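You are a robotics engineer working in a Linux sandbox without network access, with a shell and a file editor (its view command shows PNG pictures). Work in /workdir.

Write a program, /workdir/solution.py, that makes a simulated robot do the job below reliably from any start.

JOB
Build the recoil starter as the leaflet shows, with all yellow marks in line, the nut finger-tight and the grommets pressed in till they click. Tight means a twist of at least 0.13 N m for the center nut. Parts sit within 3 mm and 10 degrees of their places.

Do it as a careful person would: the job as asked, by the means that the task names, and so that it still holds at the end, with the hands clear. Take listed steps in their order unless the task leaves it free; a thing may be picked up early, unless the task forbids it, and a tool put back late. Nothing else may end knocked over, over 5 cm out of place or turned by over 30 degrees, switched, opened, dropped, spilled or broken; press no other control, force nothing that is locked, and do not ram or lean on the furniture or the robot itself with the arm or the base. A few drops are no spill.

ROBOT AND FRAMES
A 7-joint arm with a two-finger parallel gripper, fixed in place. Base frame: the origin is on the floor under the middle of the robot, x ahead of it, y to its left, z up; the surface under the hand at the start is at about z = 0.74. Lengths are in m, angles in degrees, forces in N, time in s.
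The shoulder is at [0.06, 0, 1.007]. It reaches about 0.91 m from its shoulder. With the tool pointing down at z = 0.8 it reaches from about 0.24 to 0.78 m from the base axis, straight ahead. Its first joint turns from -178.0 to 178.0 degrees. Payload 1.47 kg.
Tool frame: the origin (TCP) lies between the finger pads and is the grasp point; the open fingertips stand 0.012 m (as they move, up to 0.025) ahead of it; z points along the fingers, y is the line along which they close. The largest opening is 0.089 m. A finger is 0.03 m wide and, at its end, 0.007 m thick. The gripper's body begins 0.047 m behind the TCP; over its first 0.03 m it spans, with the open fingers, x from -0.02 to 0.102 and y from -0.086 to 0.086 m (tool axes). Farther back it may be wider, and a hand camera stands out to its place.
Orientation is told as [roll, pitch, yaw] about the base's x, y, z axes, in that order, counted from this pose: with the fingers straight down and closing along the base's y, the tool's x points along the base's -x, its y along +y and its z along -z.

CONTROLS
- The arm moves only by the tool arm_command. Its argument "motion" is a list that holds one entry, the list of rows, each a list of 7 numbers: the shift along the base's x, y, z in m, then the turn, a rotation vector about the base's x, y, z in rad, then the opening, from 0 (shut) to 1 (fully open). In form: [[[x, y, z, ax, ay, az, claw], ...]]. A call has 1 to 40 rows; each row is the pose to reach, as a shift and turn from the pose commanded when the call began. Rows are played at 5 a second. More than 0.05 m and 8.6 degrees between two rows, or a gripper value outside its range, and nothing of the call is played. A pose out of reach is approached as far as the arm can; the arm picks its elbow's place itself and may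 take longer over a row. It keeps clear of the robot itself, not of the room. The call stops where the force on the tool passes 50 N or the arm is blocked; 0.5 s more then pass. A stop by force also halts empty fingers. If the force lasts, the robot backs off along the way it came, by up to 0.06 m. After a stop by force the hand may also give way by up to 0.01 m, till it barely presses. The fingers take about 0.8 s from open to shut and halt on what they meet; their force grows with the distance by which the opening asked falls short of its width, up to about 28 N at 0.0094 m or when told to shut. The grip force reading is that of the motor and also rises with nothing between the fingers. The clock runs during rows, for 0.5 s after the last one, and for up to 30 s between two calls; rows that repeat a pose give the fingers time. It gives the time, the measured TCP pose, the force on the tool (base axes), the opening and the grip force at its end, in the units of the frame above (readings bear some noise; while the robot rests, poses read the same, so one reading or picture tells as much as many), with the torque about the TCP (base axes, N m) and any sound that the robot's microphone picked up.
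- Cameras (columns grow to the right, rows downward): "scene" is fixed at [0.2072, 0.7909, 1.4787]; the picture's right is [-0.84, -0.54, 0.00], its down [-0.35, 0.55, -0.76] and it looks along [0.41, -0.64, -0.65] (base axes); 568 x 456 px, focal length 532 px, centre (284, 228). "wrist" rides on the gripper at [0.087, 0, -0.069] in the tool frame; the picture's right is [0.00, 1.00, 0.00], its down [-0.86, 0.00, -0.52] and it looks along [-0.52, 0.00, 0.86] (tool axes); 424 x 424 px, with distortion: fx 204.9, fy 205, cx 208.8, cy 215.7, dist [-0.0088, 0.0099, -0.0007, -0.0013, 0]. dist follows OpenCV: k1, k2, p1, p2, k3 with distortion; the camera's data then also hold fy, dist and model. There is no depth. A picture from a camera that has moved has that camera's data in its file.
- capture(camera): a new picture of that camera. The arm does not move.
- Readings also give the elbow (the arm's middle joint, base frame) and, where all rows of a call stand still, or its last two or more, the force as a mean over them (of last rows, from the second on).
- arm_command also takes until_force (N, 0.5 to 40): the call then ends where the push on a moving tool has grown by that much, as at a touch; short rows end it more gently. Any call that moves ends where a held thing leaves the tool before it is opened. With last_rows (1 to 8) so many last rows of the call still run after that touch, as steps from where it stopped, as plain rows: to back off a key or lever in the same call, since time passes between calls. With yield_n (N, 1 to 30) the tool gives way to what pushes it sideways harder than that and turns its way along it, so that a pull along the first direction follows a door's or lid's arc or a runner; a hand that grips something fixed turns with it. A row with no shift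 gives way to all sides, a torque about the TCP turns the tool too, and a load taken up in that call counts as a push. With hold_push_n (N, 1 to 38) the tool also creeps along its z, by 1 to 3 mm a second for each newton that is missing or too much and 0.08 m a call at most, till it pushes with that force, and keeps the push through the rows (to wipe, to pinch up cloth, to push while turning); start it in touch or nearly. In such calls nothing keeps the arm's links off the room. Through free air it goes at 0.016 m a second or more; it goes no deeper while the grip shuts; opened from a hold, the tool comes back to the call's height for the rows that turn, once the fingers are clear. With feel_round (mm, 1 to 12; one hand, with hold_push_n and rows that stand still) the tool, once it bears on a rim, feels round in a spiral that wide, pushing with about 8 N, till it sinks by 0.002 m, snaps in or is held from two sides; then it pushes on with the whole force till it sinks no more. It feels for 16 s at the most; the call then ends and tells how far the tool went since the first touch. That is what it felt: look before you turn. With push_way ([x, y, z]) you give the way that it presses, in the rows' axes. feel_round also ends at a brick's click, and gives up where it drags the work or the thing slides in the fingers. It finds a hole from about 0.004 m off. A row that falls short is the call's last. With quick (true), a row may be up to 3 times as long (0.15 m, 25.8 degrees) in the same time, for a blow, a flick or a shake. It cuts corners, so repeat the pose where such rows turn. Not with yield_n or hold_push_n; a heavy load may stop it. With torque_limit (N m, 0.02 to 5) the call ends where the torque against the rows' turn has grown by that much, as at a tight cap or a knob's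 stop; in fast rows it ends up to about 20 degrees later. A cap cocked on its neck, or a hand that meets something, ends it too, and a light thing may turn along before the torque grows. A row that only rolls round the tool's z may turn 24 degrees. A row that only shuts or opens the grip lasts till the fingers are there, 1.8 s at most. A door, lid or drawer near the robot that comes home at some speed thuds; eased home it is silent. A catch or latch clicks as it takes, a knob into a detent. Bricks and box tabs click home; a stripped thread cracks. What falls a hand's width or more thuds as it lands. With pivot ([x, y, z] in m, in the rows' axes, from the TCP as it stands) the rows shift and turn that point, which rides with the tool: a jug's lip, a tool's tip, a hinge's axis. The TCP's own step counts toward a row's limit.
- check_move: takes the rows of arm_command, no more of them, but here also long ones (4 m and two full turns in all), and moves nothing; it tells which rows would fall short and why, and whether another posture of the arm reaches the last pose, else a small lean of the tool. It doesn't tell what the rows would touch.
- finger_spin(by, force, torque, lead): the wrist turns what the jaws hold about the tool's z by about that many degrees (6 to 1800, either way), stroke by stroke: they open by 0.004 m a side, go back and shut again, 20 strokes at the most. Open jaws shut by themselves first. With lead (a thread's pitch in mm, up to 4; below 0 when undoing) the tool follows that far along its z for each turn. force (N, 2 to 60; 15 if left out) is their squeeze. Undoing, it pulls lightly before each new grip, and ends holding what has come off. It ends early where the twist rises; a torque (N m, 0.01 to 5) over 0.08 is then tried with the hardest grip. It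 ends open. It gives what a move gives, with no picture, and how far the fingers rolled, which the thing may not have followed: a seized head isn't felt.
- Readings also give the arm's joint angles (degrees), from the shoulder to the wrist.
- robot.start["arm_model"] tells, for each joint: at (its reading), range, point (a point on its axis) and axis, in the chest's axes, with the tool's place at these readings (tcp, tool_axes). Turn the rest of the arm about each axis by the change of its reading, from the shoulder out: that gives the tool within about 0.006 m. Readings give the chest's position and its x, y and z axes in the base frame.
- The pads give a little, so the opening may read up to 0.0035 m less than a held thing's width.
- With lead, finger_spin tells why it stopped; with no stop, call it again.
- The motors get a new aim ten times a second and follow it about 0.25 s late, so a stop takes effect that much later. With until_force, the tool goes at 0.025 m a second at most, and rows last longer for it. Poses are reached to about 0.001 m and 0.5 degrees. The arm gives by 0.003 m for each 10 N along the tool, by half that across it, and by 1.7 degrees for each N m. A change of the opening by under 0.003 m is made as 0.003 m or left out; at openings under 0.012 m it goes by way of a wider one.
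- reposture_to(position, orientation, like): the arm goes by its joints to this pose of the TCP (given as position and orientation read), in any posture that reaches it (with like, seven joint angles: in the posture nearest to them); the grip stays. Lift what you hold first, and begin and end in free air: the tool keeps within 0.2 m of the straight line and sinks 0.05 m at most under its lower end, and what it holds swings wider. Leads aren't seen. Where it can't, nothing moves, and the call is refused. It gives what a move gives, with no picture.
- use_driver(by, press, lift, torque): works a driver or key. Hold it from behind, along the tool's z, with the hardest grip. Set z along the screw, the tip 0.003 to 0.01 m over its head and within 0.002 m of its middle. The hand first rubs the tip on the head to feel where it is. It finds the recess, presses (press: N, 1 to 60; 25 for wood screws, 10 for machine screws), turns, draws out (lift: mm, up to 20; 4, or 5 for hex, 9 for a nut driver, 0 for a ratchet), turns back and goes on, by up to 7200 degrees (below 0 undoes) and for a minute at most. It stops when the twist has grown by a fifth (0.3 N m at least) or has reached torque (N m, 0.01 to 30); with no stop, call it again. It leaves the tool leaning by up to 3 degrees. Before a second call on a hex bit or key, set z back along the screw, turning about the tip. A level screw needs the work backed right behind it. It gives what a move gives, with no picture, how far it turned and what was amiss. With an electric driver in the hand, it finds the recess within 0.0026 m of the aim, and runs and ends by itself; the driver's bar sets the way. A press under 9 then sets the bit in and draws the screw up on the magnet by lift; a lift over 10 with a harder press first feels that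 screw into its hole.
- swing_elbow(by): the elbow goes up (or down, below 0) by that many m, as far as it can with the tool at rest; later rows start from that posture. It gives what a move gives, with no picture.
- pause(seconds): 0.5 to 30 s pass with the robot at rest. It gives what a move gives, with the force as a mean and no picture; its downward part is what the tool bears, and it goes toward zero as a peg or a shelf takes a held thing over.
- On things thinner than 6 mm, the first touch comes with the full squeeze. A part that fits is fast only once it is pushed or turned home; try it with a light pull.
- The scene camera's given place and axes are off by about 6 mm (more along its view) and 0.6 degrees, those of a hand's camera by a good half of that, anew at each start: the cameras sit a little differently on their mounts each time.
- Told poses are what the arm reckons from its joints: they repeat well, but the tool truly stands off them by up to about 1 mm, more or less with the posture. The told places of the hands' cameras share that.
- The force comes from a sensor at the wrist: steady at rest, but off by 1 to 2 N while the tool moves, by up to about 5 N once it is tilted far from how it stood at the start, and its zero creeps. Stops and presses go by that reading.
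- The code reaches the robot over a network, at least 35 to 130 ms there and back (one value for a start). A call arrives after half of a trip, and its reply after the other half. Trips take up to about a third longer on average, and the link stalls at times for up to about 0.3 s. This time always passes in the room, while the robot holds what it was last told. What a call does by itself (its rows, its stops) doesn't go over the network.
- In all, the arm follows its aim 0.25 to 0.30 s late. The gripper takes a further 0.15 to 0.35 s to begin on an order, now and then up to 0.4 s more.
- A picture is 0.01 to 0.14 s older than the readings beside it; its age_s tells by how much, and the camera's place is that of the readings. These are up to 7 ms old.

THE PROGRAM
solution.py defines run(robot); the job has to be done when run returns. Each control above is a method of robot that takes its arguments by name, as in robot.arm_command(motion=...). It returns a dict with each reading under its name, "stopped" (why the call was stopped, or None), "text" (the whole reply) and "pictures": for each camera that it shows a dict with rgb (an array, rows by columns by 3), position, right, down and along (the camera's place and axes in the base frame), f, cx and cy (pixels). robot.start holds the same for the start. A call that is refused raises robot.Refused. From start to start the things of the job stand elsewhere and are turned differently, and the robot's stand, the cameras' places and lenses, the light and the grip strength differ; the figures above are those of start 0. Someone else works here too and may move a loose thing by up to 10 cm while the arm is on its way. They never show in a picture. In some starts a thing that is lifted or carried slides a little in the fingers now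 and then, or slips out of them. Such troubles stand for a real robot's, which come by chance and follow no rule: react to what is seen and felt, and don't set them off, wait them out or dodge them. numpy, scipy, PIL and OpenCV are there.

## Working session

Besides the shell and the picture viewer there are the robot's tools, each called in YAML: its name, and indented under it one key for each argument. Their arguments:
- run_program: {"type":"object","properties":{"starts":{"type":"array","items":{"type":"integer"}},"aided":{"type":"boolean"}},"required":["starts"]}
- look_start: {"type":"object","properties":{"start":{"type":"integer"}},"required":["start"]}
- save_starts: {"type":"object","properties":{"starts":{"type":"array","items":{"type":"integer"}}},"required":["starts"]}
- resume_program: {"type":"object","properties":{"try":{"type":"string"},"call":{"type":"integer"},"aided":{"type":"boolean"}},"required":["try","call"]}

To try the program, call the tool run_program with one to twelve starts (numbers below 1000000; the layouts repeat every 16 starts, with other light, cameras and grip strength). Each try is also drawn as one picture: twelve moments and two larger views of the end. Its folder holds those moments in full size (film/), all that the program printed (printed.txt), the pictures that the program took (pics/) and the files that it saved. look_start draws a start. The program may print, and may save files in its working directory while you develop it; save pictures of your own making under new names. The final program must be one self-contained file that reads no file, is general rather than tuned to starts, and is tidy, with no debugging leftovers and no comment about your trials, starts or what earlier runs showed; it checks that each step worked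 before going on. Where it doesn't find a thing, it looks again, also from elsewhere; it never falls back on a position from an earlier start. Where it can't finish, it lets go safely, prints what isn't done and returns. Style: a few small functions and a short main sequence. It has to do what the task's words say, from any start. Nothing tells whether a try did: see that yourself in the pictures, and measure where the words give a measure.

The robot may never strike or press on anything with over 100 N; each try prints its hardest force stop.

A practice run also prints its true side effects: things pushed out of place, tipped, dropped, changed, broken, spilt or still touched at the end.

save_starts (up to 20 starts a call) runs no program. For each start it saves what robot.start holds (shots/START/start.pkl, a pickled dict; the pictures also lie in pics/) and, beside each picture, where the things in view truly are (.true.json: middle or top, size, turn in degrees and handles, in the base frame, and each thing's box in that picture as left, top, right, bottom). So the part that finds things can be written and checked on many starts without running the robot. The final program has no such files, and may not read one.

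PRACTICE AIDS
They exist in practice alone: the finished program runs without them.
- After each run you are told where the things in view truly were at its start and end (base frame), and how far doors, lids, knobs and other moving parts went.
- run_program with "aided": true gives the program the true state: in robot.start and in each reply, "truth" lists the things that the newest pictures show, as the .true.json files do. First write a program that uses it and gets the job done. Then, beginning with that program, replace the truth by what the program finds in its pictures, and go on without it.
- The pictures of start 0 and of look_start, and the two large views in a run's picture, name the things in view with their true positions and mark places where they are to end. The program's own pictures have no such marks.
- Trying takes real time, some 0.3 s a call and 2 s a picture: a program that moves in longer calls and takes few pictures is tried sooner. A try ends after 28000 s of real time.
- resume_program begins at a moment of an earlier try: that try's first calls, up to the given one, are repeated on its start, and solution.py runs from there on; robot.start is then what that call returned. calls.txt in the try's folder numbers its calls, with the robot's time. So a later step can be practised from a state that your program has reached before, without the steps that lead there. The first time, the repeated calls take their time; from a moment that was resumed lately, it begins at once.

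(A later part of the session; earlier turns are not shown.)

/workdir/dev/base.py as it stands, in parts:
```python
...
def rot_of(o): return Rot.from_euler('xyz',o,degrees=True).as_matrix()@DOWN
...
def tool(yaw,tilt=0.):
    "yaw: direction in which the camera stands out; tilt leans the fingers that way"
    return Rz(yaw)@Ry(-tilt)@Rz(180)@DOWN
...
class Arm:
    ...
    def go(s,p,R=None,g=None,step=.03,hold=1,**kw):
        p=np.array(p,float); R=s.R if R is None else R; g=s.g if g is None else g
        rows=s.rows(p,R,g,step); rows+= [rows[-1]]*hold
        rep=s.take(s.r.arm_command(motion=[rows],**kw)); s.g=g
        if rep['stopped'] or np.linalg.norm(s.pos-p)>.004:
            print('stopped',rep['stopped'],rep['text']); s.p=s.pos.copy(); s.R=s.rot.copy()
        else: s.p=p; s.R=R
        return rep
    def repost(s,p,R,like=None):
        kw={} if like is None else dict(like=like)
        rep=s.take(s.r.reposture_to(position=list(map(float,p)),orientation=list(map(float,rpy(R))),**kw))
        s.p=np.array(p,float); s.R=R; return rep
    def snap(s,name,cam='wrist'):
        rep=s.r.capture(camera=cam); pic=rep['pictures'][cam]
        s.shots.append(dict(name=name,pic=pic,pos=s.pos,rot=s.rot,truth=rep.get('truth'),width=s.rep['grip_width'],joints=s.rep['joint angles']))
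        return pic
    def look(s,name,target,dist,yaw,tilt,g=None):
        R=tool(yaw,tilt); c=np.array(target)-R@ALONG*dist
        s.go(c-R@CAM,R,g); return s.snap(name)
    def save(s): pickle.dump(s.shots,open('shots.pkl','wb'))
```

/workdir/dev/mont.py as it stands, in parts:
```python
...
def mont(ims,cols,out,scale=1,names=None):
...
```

View /tmp/a.png

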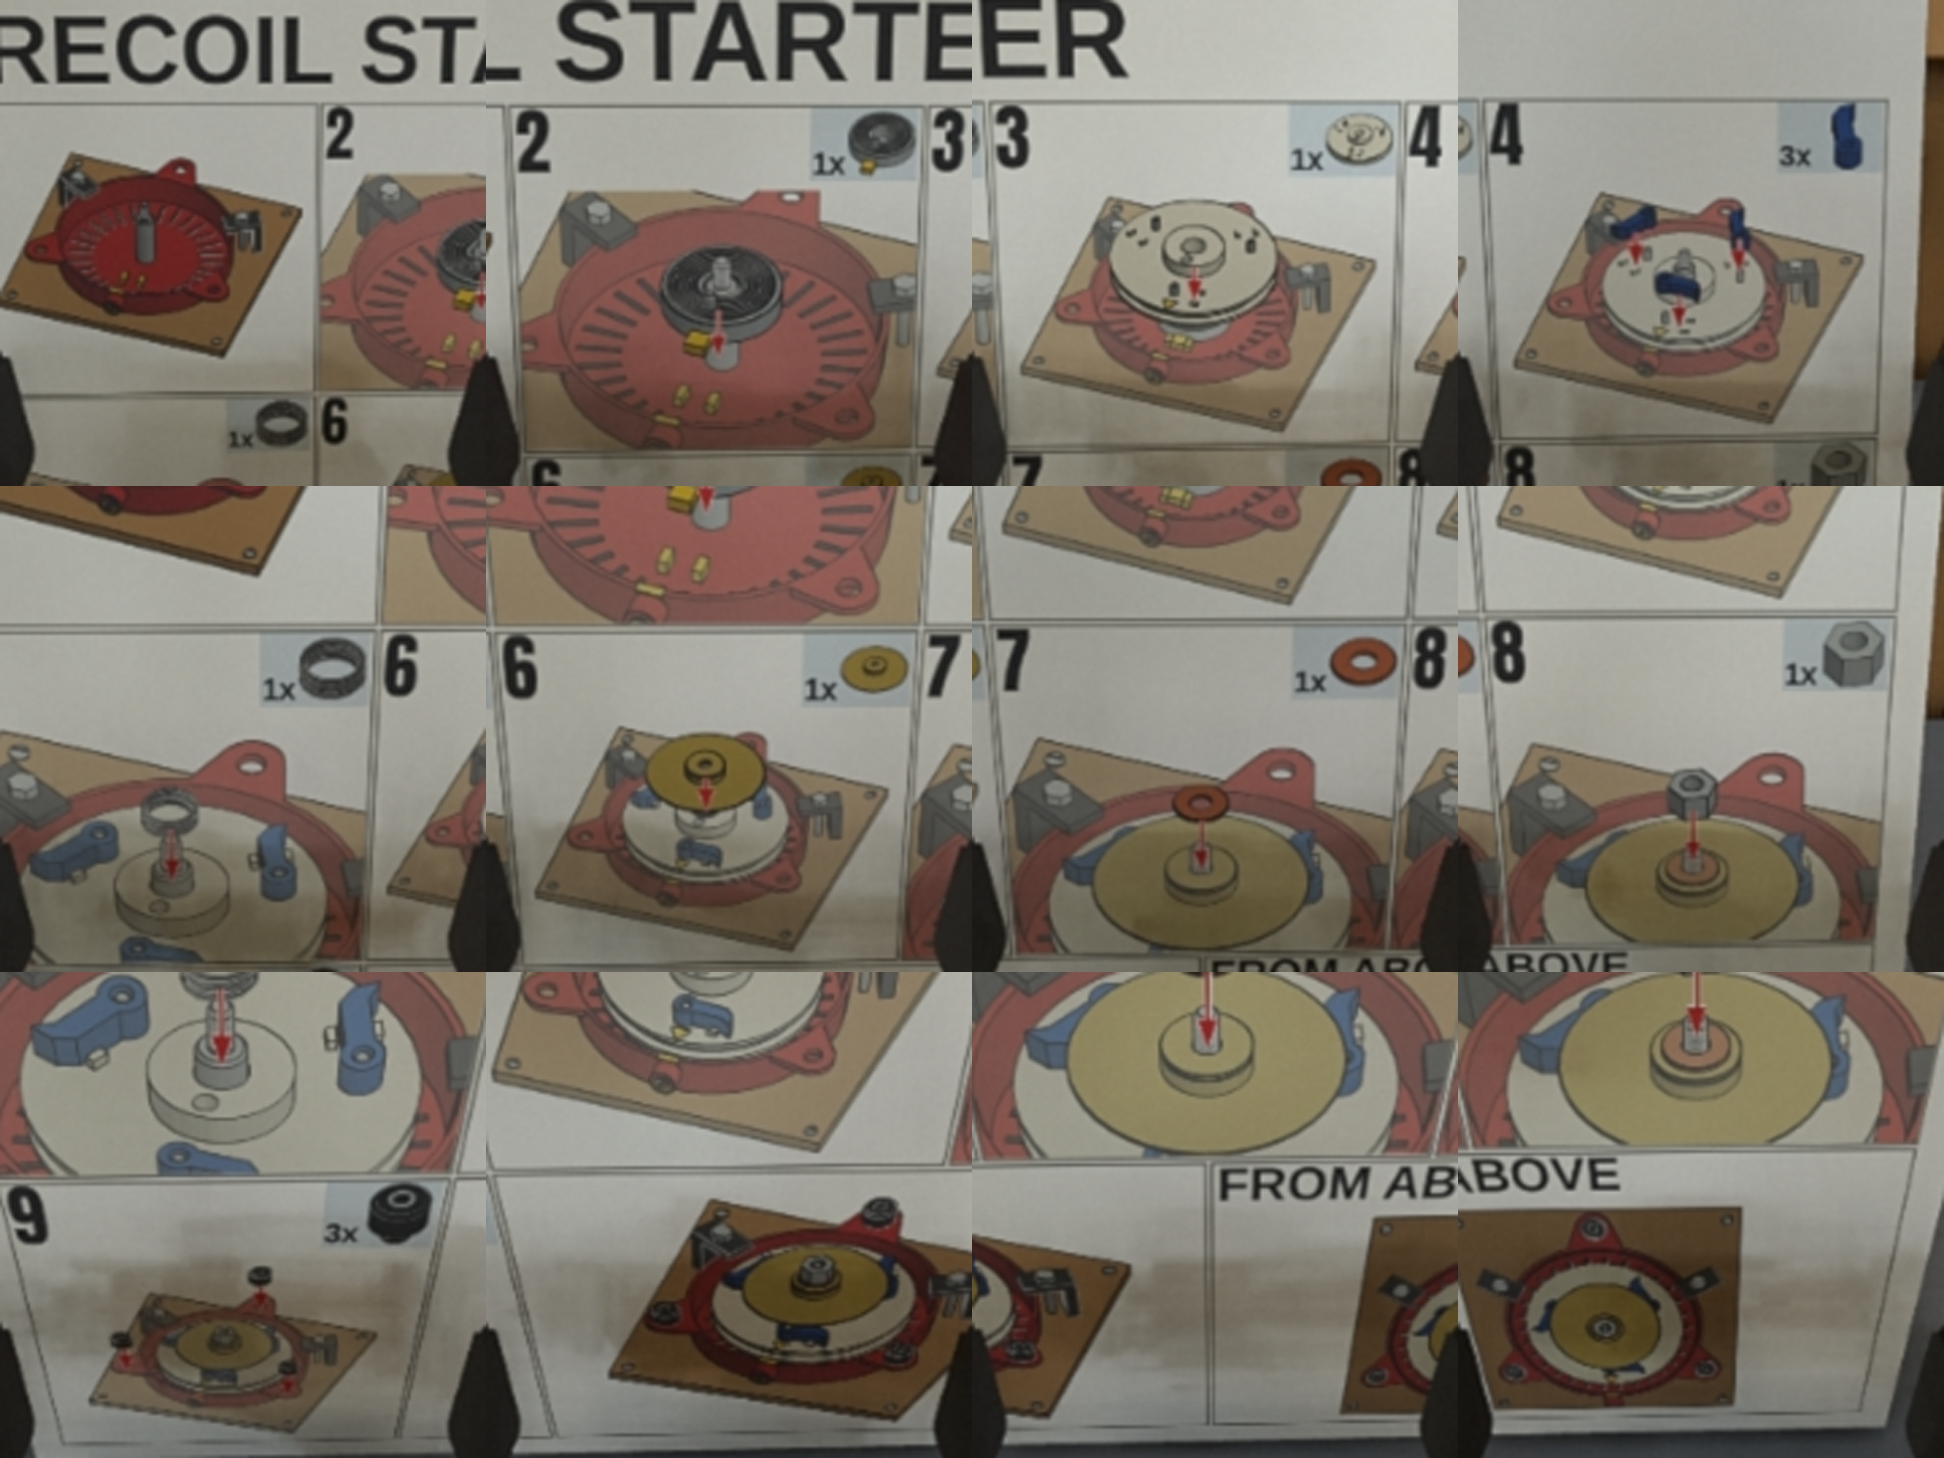

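View /tmp/b.png

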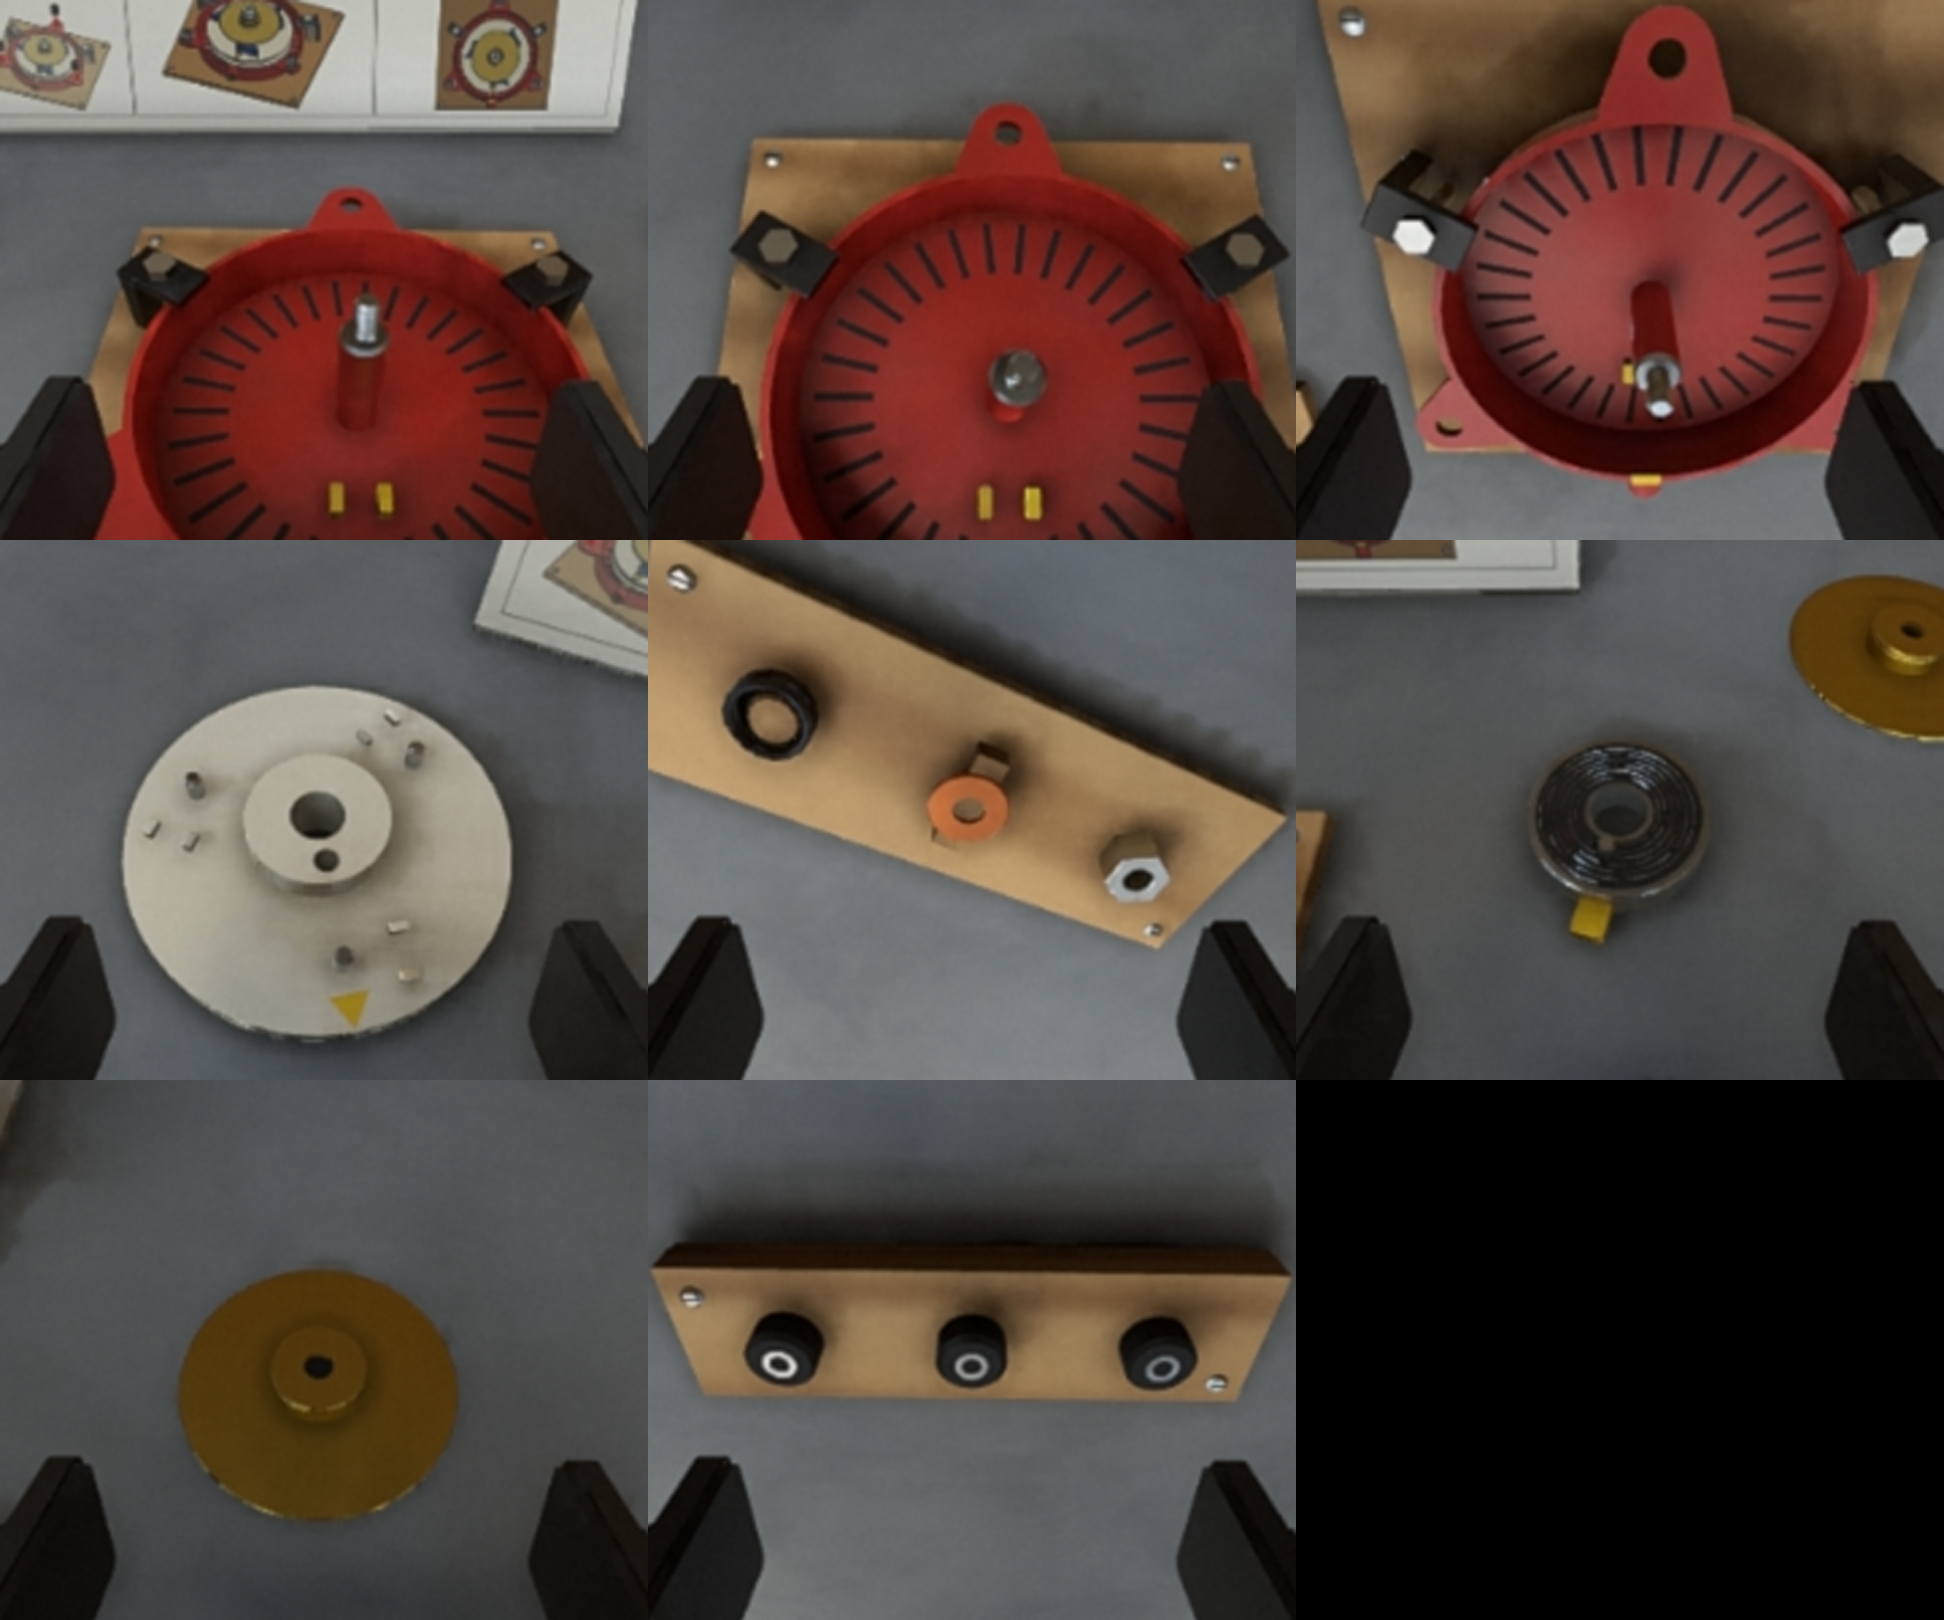

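```bash
cd /workdir; python3 - <<'EOF'
s=open('dev/base.py').read()
s=s.replace("print('stopped',rep['stopped'],rep['text']);","print('stopped',rep['stopped'],s.pos,[l for l in rep['text'].split('\\n') if 'reach' in l]);")
open('dev/base.py','w').write(s)
EOF
cat dev/base.py > solution.py; cat >> solution.py <<'EOF'
def run(robot):
    a=Arm(robot)
    a.repost([.5,.1,1.0],tool(10,0),like=[10,-10,0,100,0,80,0])
    H=[.672,.213,.775]
    for i,(yaw,tilt,d) in enumerate([(0,30,.3),(0,30,.2),(0,0,.18),(45,0,.18),(90,0,.18),(90,20,.2),(135,0,.18),(45,25,.2),(0,60,.2),(-45,25,.2),(-45,0,.18),(-90,0,.18),(-120,0,.18),(-60,0,.25),(0,0,.25),(0,15,.25)]):
        a.look(f'h{i}',H,d,yaw,tilt)
    for n,T,y0,t0,d in [('pul',[.721,.455,.765],30,35,.16),('was',[.555,.445,.76],40,5,.145),('spr',[.557,.5,.76],40,5,.145),('nut',[.555,.39,.76],40,0,.145),('paw',[.609,.044,.75],0,0,.145),('gro',[.535,-.045,.765],0,0,.145),('cas',[.74,.005,.755],0,5,.15),('ret',[.826,-.108,.75],-8,25,.15)]:
        a.go([a.p[0],a.p[1],.93])
        a.go([T[0]*.85,T[1]*.85,.93],tool(y0,20))
        for i,(yaw,tilt) in enumerate([(0,t0),(0,31),(0,60),(-30,max(t0,31)+10),(30,max(t0,31)+10)]):
            a.look(f'{n}{i}',T,d+(.02 if tilt>35 else 0),y0+yaw,tilt)
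    a.go([.6,-.1,.93],tool(0,0))
    a.go([.42,.1,.8],tool(0,0))
    for g in (1,.85,.7,.55,.4,.3,.2,.1,0):
        a.go([.42,.1,.772],g=g,hold=4)
        a.snap(f'g{g}')
        r=a.go([.42,.1,.74],step=.002,until_force=3)
        r2=robot.pause(seconds=.5)
        print('g',g,r['grip_width'],r['position'],r['ft_force'],r2['position'],r2['ft_force'],r['grip_force'])
    print(r['text'])
    a.go([.42,.1,.85])
    a.save()
EOF
```

```text
(no output)
```

run_program:
  starts: [0]
  aided: true

```text
start 0: the program ran to its end; ended at 206 s after 168 calls; force stops 0; side effects: none; picture: runs/004_start0/film.png
truly, at the start (base frame, m): spring cassette middle [0.74, 0.005, 0.75], turned -104.0 degrees; rope pulley middle [0.721, 0.455, 0.752], turned -55.0 degrees; starter pawl middle [0.539, 0.072, 0.745], turned -95.0 degrees; starter pawl middle [0.609, 0.044, 0.745], turned -89.0 degrees; starter pawl middle [0.648, -0.002, 0.745], turned -78.0 degrees; friction spring middle [0.557, 0.5, 0.752], turned -97.0 degrees; pawl retainer middle [0.826, -0.108, 0.745], turned -121.0 degrees; copper washer middle [0.555, 0.445, 0.757], turned -90.0 degrees; center nut middle [0.555, 0.39, 0.754], turned -90.0 degrees; mounting grommet middle [0.535, 0.005, 0.755], turned -90.0 degrees; mounting grommet middle [0.535, -0.045, 0.755], turned -90.0 degrees; mounting grommet middle [0.535, -0.095, 0.755], turned -90.0 degrees
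truly, at the end (base frame, m): spring cassette middle [0.74, 0.005, 0.75], turned -104.0 degrees; rope pulley middle [0.721, 0.455, 0.752], turned -55.0 degrees; starter pawl middle [0.539, 0.072, 0.745], turned -95.0 degrees; starter pawl middle [0.609, 0.044, 0.745], turned -89.0 degrees; starter pawl middle [0.648, -0.002, 0.745], turned -78.0 degrees; friction spring middle [0.557, 0.5, 0.752], turned -97.0 degrees; pawl retainer middle [0.826, -0.108, 0.745], turned -121.0 degrees; copper washer middle [0.555, 0.445, 0.757], turned -90.0 degrees; center nut middle [0.555, 0.39, 0.754], turned -90.0 degrees; mounting grommet middle [0.535, 0.005, 0.755], turned -90.0 degrees; mounting grommet middle [0.535, -0.045, 0.755], turned -90.0 degrees
 the force on the tool changed by as much as was asked; the commanded pose now lies on the row's line, as far along as the tool got [0.4204 0.1005 0.7609] []
g 0.7 0.0621 [0.4204, 0.1005, 0.7609] [0.1, -0.1, 0.7] [0.4202, 0.1005, 0.7609] [0.3, 0.4, 0.6] 0.0
stopped stopped in row 6: the force on the tool changed by as much as was asked; the commanded pose now lies on the row's line, as far along as the tool got [0.4188 0.0994 0.7633] []
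g 0.55 0.0492 [0.4188, 0.0994, 0.7633] [0.2, 0.5, 0.7] [0.4188, 0.0992, 0.7633] [0.1, 0.4, 0.6] 0.0
stopped stopped in row 6: the force on the tool changed by as much as was asked; the commanded pose now lies on the row's line, as far along as the tool got [0.4207 0.1004 0.7649] []
g 0.4 0.0352 [0.4207, 0.1004, 0.7649] [0.0, -0.1, 0.4] [0.4206, 0.1003, 0.7649] [0.1, 0.1, 0.4] 0.2
stopped stopped in row 5: the force on the tool changed by as much as was asked; the commanded pose now lies on the row's line, as far along as the tool got [0.4201 0.0997 0.7654] []
g 0.3 0.026 [0.4201, 0.0997, 0.7654] [0.2, 0.2, 0.3] [0.4198, 0.0997, 0.7654] [0.1, 0.4, 0.3] 0.1
stopped stopped in row 5: the force on the tool changed by as much as was asked; the commanded pose now lies on the row's line, as far along as the tool got [0.42   0.1002 0.7655] []
g 0.2 0.0179 [0.42, 0.1002, 0.7655] [0.3, 0.2, 0.4] [0.4197, 0.1001, 0.7655] [0.2, 0.4, 0.4] 0.1
stopped stopped in row 6: the force on the tool changed by as much as was asked; the commanded pose now lies on the row's line, as far along as the tool got [0.4201 0.0999 0.7655] []
g 0.1 0.0085 [0.4201, 0.0999, 0.7655] [0.2, 0.1, 0.6] [0.4199, 0.0999, 0.7655] [0.0, 0.4, 0.5] 0.0
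stopped stopped in row 6: the force on the tool changed by as much as was asked; the commanded pose now lies on the row's line, as far along as the tool got [0.42   0.1    0.7644] []
g 0 0.0 [0.42, 0.1, 0.7644] [0.2, 0.1, 0.7] [0.4198, 0.1, 0.7644] [0.1, 0.1, 0.3] 22.9
time_s: 203.0
position: [0.42, 0.1, 0.7644]
orientation: [0.0, 0.1, 179.7]
ft_force: [0.2, 0.1, 0.7]
ft_torque: [-0.04, 0.03, 0.0]
grip_width: 0.0
grip_force: 22.9
joint angles: [-46.2, 13.7, 57.9, 148.1, -26.4, 26.8, 35.1]
elbow: [0.1589, -0.039, 1.2853]
joints allow a turn about the tool's z of: [150.0, -240.0]
chest position: [0.0, 0.0, 1.0071]
chest axes: [[1.0, 0.0, 0.0], [0.0, 1.0, 0.0], [0.0, 0.0, 1.0]]
stopped in row 6: the force on the tool changed by as much as was asked; the commanded pose now lies on the row's line, as far along as the tool got
```

```bash
cd /workdir; grep '^g ' runs/004_start0/printed.txt | head -3; grep -c reach runs/004_start0/printed.txt; cat > dev/vis0.py <<'EOF'
import numpy as np, cv2, pickle
from scipy.spatial.transform import Rotation as Rot
from scipy.optimize import least_squares
class View:
    def __init__(s,pic,mount=np.zeros(6)):
        s.pic=pic; s.rgb=pic['rgb']; s.img=s.rgb.astype(np.float32)
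        u,_,v=np.linalg.svd(np.column_stack([pic['right'],pic['down'],pic['along']])); s.R0=u@v; s.t0=np.array(pic['position'],float)
        s.set(mount)
    def set(s,m):
        s.R=s.R0@Rot.from_rotvec(m[3:]).as_matrix(); s.t=s.t0+s.R0@m[:3]; return s
    def proj(s,P):
        q=(P-s.t)@s.R; x=q[...,0]/q[...,2]; y=q[...,1]/q[...,2]; p=s.pic
        k1,k2,p1,p2,_=p.get('dist',np.zeros(5)); r=x*x+y*y; k=1+k1*r+k2*r*r
        return np.stack([p['cx']+p['f']*(x*k+2*p1*x*y+p2*(r+2*x*x)),p['cy']+p.get('fy',p['f'])*(y*k+p1*(r+2*y*y)+2*p2*x*y)],-1)
    def sample(s,uv,mode=cv2.INTER_CUBIC):
        uv=uv.astype(np.float32); return cv2.remap(s.img,uv[...,0],uv[...,1],mode)
    def top(s,c,z,half,res):
        g=np.arange(-half,half+res/2,res); X,Y=np.meshgrid(c[0]-g,c[1]-g,indexing='ij')
        return np.clip(s.sample(s.proj(np.stack([X,Y,np.full_like(X,z)],-1))),0,255).astype(np.uint8)
    def ray(s,uv):
        p=s.pic;K=np.array([[p['f'],0,p['cx']],[0,p.get('fy',p['f']),p['cy']],[0,0,1]])
        n=cv2.undistortPoints(np.array(uv,float).reshape(-1,1,2),K,np.array(p.get('dist',np.zeros(5)),float)).reshape(-1,2)
        d=np.c_[n,np.ones(len(n))]@s.R.T; return d/np.linalg.norm(d,axis=1)[:,None]
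def load(run): return {s['name']:s for s in pickle.load(open(f'/workdir/runs/{run}/shots.pkl','rb'))}
EOF
cat > /tmp/t.py <<'EOF'
import sys;sys.path.insert(0,'dev')
from vis0 import *; from mont import mont; from base import rot_of
for i in range(0,16,3):
    s=pickle.load(open(f'shots/{i}/start.pkl','rb')); v=View(s['pictures']['wrist']); R=rot_of(s['orientation'])
    print((R.T@(v.t-s['position'])).round(4),(R.T@v.R).round(3).tolist())
S=load('004_start0')
# SIFT-free check: ear holes + KLT come later
mont([View(S[n]['pic']).top([.672,.213],.754,.115,.0004) for n in ['h1','h4','h11']],3,'/tmp/a.png')
EOF
python3 /tmp/t.py
```

```text
g 1 0.0888 [0.4199, 0.1005, 0.7527] [0.2, -0.2, 0.8] [0.4198, 0.1005, 0.7528] [0.2, 0.0, 1.0] 0.1
g 0.85 0.0759 [0.4205, 0.0998, 0.7574] [0.1, 0.1, 0.6] [0.4204, 0.0998, 0.7574] [0.1, 0.4, 0.6] 0.4
g 0.7 0.0621 [0.4204, 0.1005, 0.7609] [0.1, -0.1, 0.7] [0.4202, 0.1005, 0.7609] [0.3, 0.4, 0.6] 0.0
4
[ 0.0868  0.0011 -0.0691] [[0.0, -0.856, -0.518], [1.0, 0.0, -0.001], [0.001, -0.518, 0.856]]
[ 0.086   0.0006 -0.0693] [[-0.001, -0.856, -0.518], [1.0, -0.0, -0.001], [0.001, -0.518, 0.856]]
[ 0.0855 -0.0001 -0.0691] [[0.0, -0.856, -0.517], [1.0, 0.0, 0.0], [-0.0, -0.517, 0.856]]
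[ 0.0867  0.0012 -0.069 ] [[-0.002, -0.856, -0.517], [1.0, -0.002, -0.001], [0.0, -0.517, 0.856]]
[ 0.0868  0.0007 -0.0691] [[0.002, -0.856, -0.516], [1.0, 0.001, 0.001], [-0.0, -0.516, 0.856]]
[ 0.0869  0.001  -0.069 ] [[0.001, -0.856, -0.517], [1.0, -0.0, 0.002], [-0.002, -0.517, 0.856]]
```

View /tmp/a.png

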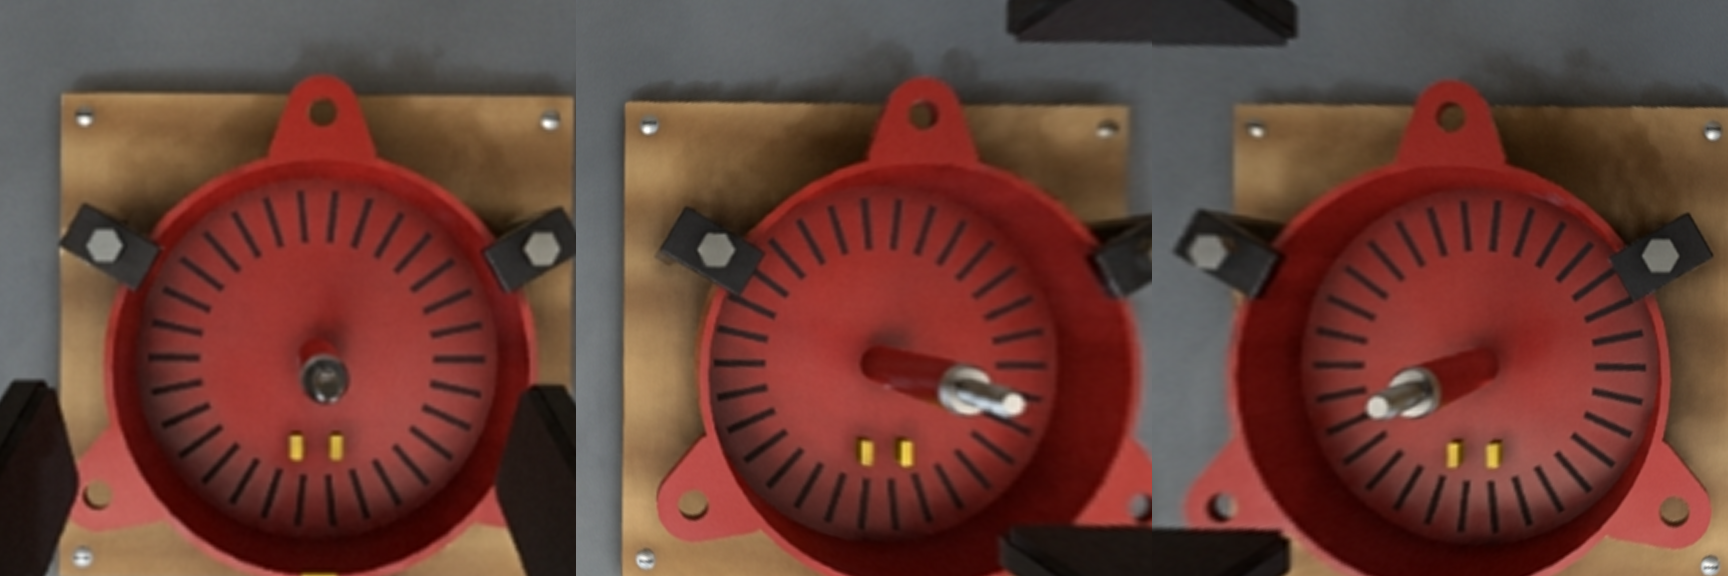

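```bash
cd /workdir; cat > /tmp/t.py <<'EOF'
import sys;sys.path.insert(0,'dev')
from vis0 import *; from mont import mont; from base import rot_of
S=load('004_start0')
for n in list(S)[::9]:
    s=S[n]; v=View(s['pic']); R=s['rot']
    print(n,(R.T@(v.t-s['pos'])).round(4),(R.T@v.R).round(3).tolist())
def slots(v,c,z,yaw,r=.057):
    out=[]
    for k in range(30):
        a=np.radians(6+12*k)+yaw; e=np.array([np.cos(a),np.sin(a),0]); f=np.array([-e[1],e[0],0])
        p=np.array([c[0],c[1],z])+r*e
        u=np.arange(-.014,.01401,.00025); w=np.arange(-.005,.00501,.00025)
        P=p+u[:,None,None]*e+w[None,:,None]*f
        im=v.sample(v.proj(P))[...,0]
        bg=(im[:,:5].mean(1)+im[:,-5:].mean(1))/2
        d=1-im/bg[:,None]
        prof=d[:,8:-8].sum(1); m=np.median(prof[25:-25])
        if m<2 or prof[:6].mean()>.3*m or prof[-6:].mean()>.3*m or prof[25:-25].min()<.6*m or bg.min()<.5*bg.max(): continue
        dd=np.clip(d[25:-25].mean(0)-.05,0,None); wc=(dd*w).sum()/dd.sum()
        a1=np.interp(.5*np.median(prof[25:40]),np.maximum.accumulate(prof[:40]),u[:40]); a2=np.interp(.5*np.median(prof[-40:-25]),np.maximum.accumulate(prof[::-1][:40]),u[::-1][:40])
        out.append((k,v.proj(p+(a1+a2)/2*e+wc*f),a2-a1))
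    return out
V=[View(S[f'h{i}']['pic']) for i in range(16)]
x=np.r_[np.zeros(6),.644,.2005,.754,0,.057]
def model(x,k):
    a=np.radians(6+12*k)+x[9]; return np.c_[x[6]+x[10]*np.cos(a),x[7]+x[10]*np.sin(a),np.full(len(k),x[8])]
for it in range(5):
    O=[slots(v.set(x[:6]),x[6:8],x[8],x[9],x[10]) for v in V]
    def res(x,sep=False):
        r=[(v.set(x[:6]).proj(model(x,np.array([q[0] for q in o])))-np.array([q[1] for q in o])).ravel() if o else np.zeros(0) for v,o in zip(V,O)]
        return r if sep else np.concatenate(r)
    x=least_squares(res,x,loss='soft_l1',f_scale=.3,x_scale=.001).x
    print([len(o) for o in O],res(x).std())
print((x*1000).round(2),np.median([q[2] for o in O for q in o]))
for i,(v,o) in enumerate(zip(V,O)):
    if len(o)<8: continue
    k=np.array([q[0] for q in o]);uv=np.array([q[1] for q in o]); v.set(x[:6])
    f=lambda d:(v.proj(model(x,k)+d)-uv).ravel()
    r=least_squares(f,np.zeros(3),x_scale=.001,loss='soft_l1',f_scale=.3); print(i,(r.x*1000).round(2),r.fun.std().round(2),S[f'h{i}']['joints'])
np.save('/tmp/x0.npy',x)
EOF
python3 /tmp/t.py
```

```text
h0 [ 0.0866 -0.0012 -0.0695] [[-0.0, -0.856, -0.517], [1.0, -0.001, 0.0], [-0.001, -0.517, 0.856]]
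h9 [ 0.0859 -0.001  -0.0695] [[-0.0, -0.856, -0.517], [1.0, -0.0, 0.0], [-0.0, -0.517, 0.856]]
pul2 [ 0.0868 -0.0006 -0.0686] [[0.001, -0.856, -0.517], [1.0, -0.0, 0.001], [-0.001, -0.517, 0.856]]
spr1 [ 0.0874 -0.0009 -0.0686] [[0.001, -0.856, -0.517], [1.0, 0.0, 0.001], [-0.001, -0.517, 0.856]]
paw0 [ 0.0865 -0.001  -0.069 ] [[-0.0, -0.856, -0.517], [1.0, -0.001, 0.001], [-0.001, -0.517, 0.856]]
gro4 [ 0.087  -0.0008 -0.0689] [[0.0, -0.856, -0.516], [1.0, -0.0, 0.001], [-0.001, -0.516, 0.856]]
ret3 [ 0.0861 -0.0011 -0.0692] [[0.0, -0.856, -0.517], [1.0, 0.0, 0.0], [-0.0, -0.517, 0.856]]
g0.1 [ 0.087 -0.001 -0.069] [[0.001, -0.856, -0.517], [1.0, 0.0, 0.0], [-0.0, -0.517, 0.856]]
[18, 15, 14, 0, 0, 0, 0, 5, 16, 19, 9, 0, 0, 0, 13, 18] 0.21163286365923165
[19, 16, 15, 14, 14, 17, 15, 18, 16, 17, 15, 15, 17, 17, 14, 19] 0.15429163349098984
[19, 16, 17, 15, 15, 18, 15, 17, 16, 17, 16, 16, 17, 17, 14, 19] 0.15896862077097962
[19, 16, 17, 15, 15, 18, 15, 17, 16, 17, 16, 16, 17, 17, 14, 19] 0.15901617330171547
[19, 16, 17, 15, 15, 18, 15, 17, 16, 17, 16, 16, 17, 17, 14, 19] 0.15902870594164217
[-1.3500e+00  2.3400e+00  3.2000e-01 -2.2100e+00  5.2400e+00 -9.1100e+00
  6.4058e+02  2.0112e+02  7.5107e+02  2.2800e+00  5.7670e+01] 0.02094687380381057
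0 [0.02 0.22 0.22] 0.07 [16.8, 11.3, 5.8, 112.8, -24.6, 30.1, 40.8]
1 [0.12 0.16 0.47] 0.06 [20.3, 20.3, 0.0, 117.4, -36.3, 17.1, 52.9]
2 [ 0.09 -0.01  0.17] 0.18 [10.1, 43.2, 13.4, 73.5, -10.2, 64.5, 24.3]
3 [-0.38 -0.27 -0.39] 0.15 [5.3, 44.0, 21.1, 73.9, -16.1, 64.9, -17.2]
4 [-0.14  0.12 -0.08] 0.07 [0.4, 44.7, 28.8, 75.2, -22.0, 65.3, -59.0]
5 [ 0.06 -0.12 -0.02] 0.08 [-17.4, 41.7, 39.2, 85.9, -6.7, 54.8, -73.4]
6 [-0.02 -0.15 -0.02] 0.07 [-4.8, 46.1, 36.7, 76.3, -28.0, 66.5, -100.4]
7 [ 0.24 -0.03  0.18] 0.06 [-12.5, 25.8, 30.3, 111.6, 0.2, 24.2, -32.1]
8 [-0.25 -0.09  0.38] 0.09 [49.9, 35.2, -12.3, 134.1, 41.7, -46.8, -2.4]
9 [ 0.18  0.33 -0.08] 0.04 [78.4, 62.0, -72.8, 90.1, 41.2, 57.3, 49.8]
10 [ 0.07 -0.17 -0.1 ] 0.07 [53.1, 57.3, -58.9, 72.3, 48.1, 75.6, 40.7]
11 [-0.03  0.03  0.01] 0.06 [56.1, 59.7, -64.5, 73.9, 53.2, 77.4, 83.5]
12 [-0.02  0.17 -0.25] 0.07 [58.0, 61.8, -68.4, 74.7, 56.7, 79.0, 112.1]
13 [-0.21  0.09 -0.31] 0.07 [47.6, 55.8, -61.8, 64.0, 47.1, 83.8, 54.7]
14 [-0.34  0.01 -0.21] 0.15 [37.9, 59.6, -50.3, 46.5, 41.5, 87.1, 4.0]
15 [ 0.18 -0.19  0.08] 0.06 [66.3, 45.2, -63.1, 89.3, 42.9, 57.0, -3.8]
```

```bash
cd /workdir; cat >> /tmp/t.py <<'EOF'
print('----')
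M=np.array([[0,-.8556,-.5177],[1,0,0],[0,-.5177,.8556]])
E=[]
for i,v in enumerate(V):
    s=S[f'h{i}']; R=v.R0@M.T; e=v.t0-s['pos']-R@[.087,0,-.069]; E.append(e); print(i,(e*1000).round(2),np.degrees(Rot.from_matrix(R@s['rot'].T).as_rotvec()).round(2))
T0=[v.t0.copy() for v in V]
for al in (-2,-1,0,1):
    for v,t,e in zip(V,T0,E): v.t0=t+al*e
    r=least_squares(res,x,loss='soft_l1',f_scale=.3,x_scale=.001); print(al,r.fun.std().round(3),(r.x*1000).round(2).tolist())
for i in range(16):
    s=pickle.load(open(f'shots/{i}/start.pkl','rb')); v=View(s['pictures']['wrist']); R=v.R0@M.T
    m=s['arm_model']
    print(i,((v.t0-s['position']-R@[.087,0,-.069])*1000).round(1),((np.array(m['tcp'])@np.array(s['chest axes'])+s['chest position']-s['position'])*1000).round(1))
EOF
python3 /tmp/t.py | sed -n '/----/,$p'
```

```text
----
0 [-0.54  1.18  0.2 ] [-0.03 -0.06 -0.04]
1 [-0.04  1.14 -0.2 ] [-0.04 -0.06 -0.02]
2 [-0.29  0.9   0.28] [-0.   -0.11 -0.05]
3 [-0.11  0.81  0.38] [ 0.05 -0.01  0.02]
4 [0.08 0.79 0.29] [ 0.07  0.04 -0.06]
5 [0.17 0.83 0.11] [ 0.09 -0.06 -0.02]
6 [0.33 1.05 0.03] [-0.02 -0.    0.03]
7 [-0.04  0.75 -0.33] [-0.03 -0.04  0.03]
8 [-0.46  0.88 -0.35] [-0.03 -0.09  0.03]
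9 [-0.13  1.5  -0.06] [-0.05 -0.03 -0.02]
10 [ 0.12  1.15 -0.21] [-0.02  0.01 -0.06]
11 [0.12 1.63 0.06] [ 0.01 -0.03  0.02]
12 [0.24 1.34 0.15] [-0.05 -0.02  0.  ]
13 [-0.09  1.46  0.03] [-0.05 -0.08 -0.07]
14 [-0.31  1.36  0.2 ] [-0.    0.   -0.07]
15 [-0.01  0.84  0.33] [-0.04 -0.11 -0.03]
-2 0.257 [-1.31, 2.64, -1.05, -4.89, 5.44, -10.07, 640.1, 198.82, 751.43, 3.48, 58.0]
-1 0.162 [-1.29, 2.47, -0.03, -3.61, 5.18, -9.5, 640.39, 199.99, 751.28, 2.8, 57.75]
0 0.159 [-1.35, 2.34, 0.32, -2.21, 5.24, -9.11, 640.58, 201.12, 751.07, 2.28, 57.67]
1 0.252 [-1.49, 2.16, 0.12, -1.08, 5.63, -8.46, 640.68, 202.24, 750.85, 1.61, 57.74]
0 [0.2 1.  0.1] [-0.1 -0.   0.2]
1 [0.9 1.  0.2] [-0.  -0.1  0.1]
2 [-0.3  0.8  0.1] [0.1 0.  0. ]
3 [1.  0.4 0.3] [ 0.1 -0.1  0.1]
4 [ 0.1 -0.7 -0.1] [ 0.1 -0.1  0. ]
5 [ 0.6 -0.4 -0.2] [-0.1  0.2  0. ]
6 [ 1.5 -0.1  0.1] [-0.1  0.1 -0. ]
7 [ 1.  -1.   0.3] [ 0.  -0.3  0.1]
8 [ 0.4 -0.7  0.1] [ 0.1  0.1 -0.1]
9 [ 0.2  1.  -0.1] [ 0.   0.1 -0.1]
10 [ 0.7 -1.1  0.1] [-0.  -0.3 -0. ]
11 [-0.5  0.  -1. ] [-0.2  0.   0. ]
12 [0.1 0.9 0. ] [-0.1 -0.2 -0.2]
13 [1.5 0.  0.1] [-0.1 -0.1 -0.2]
14 [-0.4  1.4 -0.4] [0.1 0.1 0. ]
15 [ 0.1  1.2 -0.1] [ 0.3 -0.1  0. ]
```

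```bash
cd /workdir; cat >> dev/vis0.py <<'EOF'
M0=np.array([[0,-.8556,-.5177],[1,0,0],[0,-.5177,.8556]])
def shot_view(s,m=np.zeros(6)):
    v=View(s['pic']); v.t0=s['pos']+v.R0@M0.T@[.087,0,-.069]; return v.set(m)
def edges(v,P,N,span,wt=None):
    uv=v.proj(P); T=np.cross(N,[0,0,1.]); t=v.proj(P+1e-4*T)-uv; t/=np.linalg.norm(t,axis=1)[:,None]
    n=np.c_[-t[:,1],t[:,0]]; n*=np.sign((n*(v.proj(P+1e-4*N)-uv)).sum(1))[:,None]
    s=np.arange(-span-.5,span+.51,.25)
    im=sum(v.sample(uv[:,None]+s[None,:,None]*n[:,None]+k*t[:,None]) for k in (-.7,0,.7))/3
    d=im[:,4:]-im[:,:-4]; s=s[2:-2]
    g=np.linalg.norm(d,axis=2) if wt is None else -d@np.array(wt,float)
    k=g.argmax(1); ok=(k>0)&(k<len(s)-1); k=np.clip(k,1,len(s)-2); i=np.arange(len(k))
    a,b,c=g[i,k-1],g[i,k],g[i,k+1]; off=s[k]+.25*.5*(a-c)/np.minimum(a-2*b+c,-1e-6)
    ok&=b>4
    return uv+off[:,None]*n,n,ok
def circle(V,x,free=(0,1,2,3),wt=None,side=0,arc=None,span=2.,n=60):
    "side=+1: only the half away from camera; -1: only near half"
    x=np.array(x,float); a=np.linspace(0,2*np.pi,n,endpoint=False) if arc is None else np.radians(np.linspace(*arc,n)); N=np.c_[np.cos(a),np.sin(a),0*a]; free=list(free)
    for it,sp in enumerate([span*2,span*1.5,span,span,span]):
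        O=[]
        for v in V:
            uv,nn,ok=edges(v,x[:3]+x[3]*N,N,sp,wt)
            if side: ok&=side*(((x[:3]+x[3]*N-v.t)*N).sum(1))>-0.002*(side<0)
            O.append((uv,nn,ok))
        def res(y):
            z=x.copy(); z[free]=y
            return np.concatenate([((v.proj(z[:3]+z[3]*N)-uv)*nn).sum(1)[ok] for v,(uv,nn,ok) in zip(V,O)])
        r=least_squares(res,x[free],loss='cauchy',f_scale=.3,x_scale=.001); x[free]=r.x
    return (x*1000).round(2).tolist(),round(float(np.median(abs(r.fun))),2),len(r.fun)
EOF
cat > /tmp/t2.py <<'EOF'
import sys;sys.path.insert(0,'dev')
from vis0 import *; from mont import mont
S=load('004_start0'); m=np.array([-1.29, 2.47, -0.03, -3.61, 5.18, -9.5])/1000
G=lambda p,ids=range(5):[shot_view(S[f'{p}{i}'],m) for i in ids]
for p in ['pul','was','spr','nut','paw','gro','cas','ret']:
    print(p,[((View(S[f'{p}{i}']['pic']).t-G(p,[i])[0].t0)*1000).round(1).tolist() for i in range(3)])
H=G('h',range(16))
print('farear',circle(H,[.733,.2,.783,.005]))
print('ear l',circle([H[i] for i in (0,3,4,5,6,7)],[.594,.28,.783,.005]))
print('ear r',circle([H[i] for i in (0,9,10,11,12,13)],[.594,.12,.783,.005]))
print('rim out',circle(H,[.64,.2,.783,.076],side=1,n=200))
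print('rim in',circle(H,[.64,.2,.783,.073],side=-1,n=200))
print('collar',circle(H,[.64,.2,.80,.008],wt=[0,.5,.5]))
print('tip',circle([H[i] for i in (2,3,4,6,10,11,12,13,14)],[.64,.2,.818,.003],wt=[.3,.3,.3]))
P=G('pul')
print('pul disc',circle(P,[.721,.455,.755,.062],wt=[.3,.3,.3],n=200))
print('pul hub',circle(P,[.721,.455,.765,.022],wt=[.3,.3,.3],n=100))
print('pul bore',circle(P,[.721,.455,.765,.0085],wt=[-.3,-.3,-.3]))
print('pul side',circle(P,[.709,.447,.765,.004],wt=[-.3,-.3,-.3]))
C=G('cas')
print('cas out',circle(C,[.74,.005,.754,.028],wt=[.3,.3,.3],n=200))
print('cas ring in',circle(C,[.74,.005,.754,.0255],wt=[-.3,-.3,-.3],n=200))
print('cas bore',circle(C,[.74,.005,.754,.0085],wt=[-.3,-.3,-.3]))
print('cas bore out',circle(C,[.74,.005,.754,.0105],wt=[.3,.3,.3]))
R=G('ret')
print('ret out',circle(R,[.826,-.108,.742,.044],wt=[.5,0,-.5],n=200))
print('ret boss',circle(R,[.826,-.108,.751,.014],n=100))
print('ret bore',circle(R,[.826,-.108,.751,.0045],wt=[-.5,-.5,0]))
W=G('was')
print('was out',circle(W,[.555,.445,.758,.011],wt=[.5,-.5,0]))
print('was in',circle(W,[.555,.445,.758,.0045],wt=[-.5,.5,0]))
print('nut in',circle(G('nut'),[.555,.39,.76,.004],wt=[-.3,-.3,-.3]))
print('spr out',circle(G('spr'),[.557,.5,.757,.011],wt=[-.5,-.3,0],side=1))
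print('spr in',circle(G('spr'),[.557,.5,.757,.0085],wt=[.5,.3,0],side=-1))
print('gro ring o',circle(G('gro'),[.535,-.045,.7645,.0045],wt=[.3,.3,.3],span=1))
print('gro ring i',circle(G('gro'),[.535,-.045,.7645,.0025],wt=[-.3,-.3,-.3],span=1))
print('gro out',circle(G('gro'),[.535,-.045,.762,.0095],wt=[-.5,-.3,0],side=1))
print('paw hole',circle(G('paw'),[.598,.044,.7505,.003],wt=[0,0,-1]))
mont([G('pul',[0])[0].top([.721,.455],.755,.065,.0002),G('cas',[1])[0].top([.74,.005],.754,.04,.000125),G('paw',[1])[0].top([.609,.044],.7505,.025,.00008)],3,'/tmp/a.png')
EOF
python3 /tmp/t2.py
```

```text
pul [[-0.3, 0.8, 0.0], [-0.3, 1.0, 0.1], [0.1, 0.6, -0.4]]
was [[-0.1, 1.1, 0.6], [-0.2, 0.7, -0.3], [-0.1, 0.8, -0.3]]
spr [[0.0, 1.0, 0.1], [0.0, 1.0, -0.2], [-0.2, 0.7, -0.3]]
nut [[0.0, 0.6, 0.2], [-0.1, 0.6, -0.2], [0.1, 0.7, -0.2]]
paw [[-0.5, 0.9, 0.0], [-0.4, 0.9, 0.1], [-0.1, 1.0, -0.1]]
gro [[-0.4, 1.2, 0.1], [-0.3, 1.3, -0.2], [-0.2, 0.9, -0.4]]
cas [[-0.1, 0.8, -0.2], [-0.1, 0.7, 0.0], [-0.2, 1.1, -0.3]]
ret [[-0.1, 1.1, 0.1], [-0.1, 0.9, -0.1], [-0.4, 0.9, -0.4]]
farear ([732.69, 200.26, 776.24, 5.07], 0.22, 960)
ear l ([593.89, 279.87, 775.64, 5.36], 0.16, 345)
ear r ([596.78, 120.95, 786.97, 4.99], 0.69, 214)
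rim out ([642.32, 199.76, 775.75, 76.69], 0.42, 2202)
rim in ([640.33, 199.95, 775.69, 75.06], 0.19, 373)
collar ([640.43, 200.03, 795.87, 7.7], 0.53, 818)
tip ([640.15, 200.14, 813.18, 2.81], 0.18, 434)
pul disc ([721.01, 456.02, 753.5, 62.67], 0.11, 997)
pul hub ([720.97, 456.12, 764.36, 22.78], 0.13, 500)
pul bore ([720.98, 456.15, 764.75, 8.42], 0.14, 300)
pul side ([708.17, 447.08, 764.88, 3.63], 0.11, 300)
cas out ([743.69, 4.46, 751.9, 26.16], 0.53, 707)
cas ring in ([740.57, 5.72, 755.85, 25.23], 0.76, 570)
cas bore ([741.56, 4.4, 755.24, 10.18], 0.78, 163)
cas bore out ([740.49, 5.05, 758.74, 11.72], 0.62, 149)
ret out ([826.46, -107.04, 741.32, 43.89], 0.22, 1000)
ret boss ([826.24, -106.92, 749.99, 14.51], 0.29, 497)
ret bore ([826.79, -107.15, 749.44, 4.21], 0.15, 300)
was out ([555.07, 445.38, 756.84, 10.99], 0.23, 253)
was in ([555.1, 445.44, 757.51, 4.3], 0.19, 278)
nut in ([554.95, 390.56, 759.51, 4.34], 0.16, 300)
spr out ([557.01, 500.88, 756.17, 10.84], 0.18, 197)
spr in ([555.22, 500.56, 753.37, 6.41], 0.24, 112)
gro ring o ([535.62, -44.99, 764.71, 4.28], 0.11, 300)
gro ring i ([535.65, -45.0, 764.71, 2.56], 0.12, 300)
gro out ([535.68, -45.01, 762.99, 9.42], 0.14, 197)
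paw hole ([598.31, 44.99, 750.36, 3.16], 0.12, 300)
```

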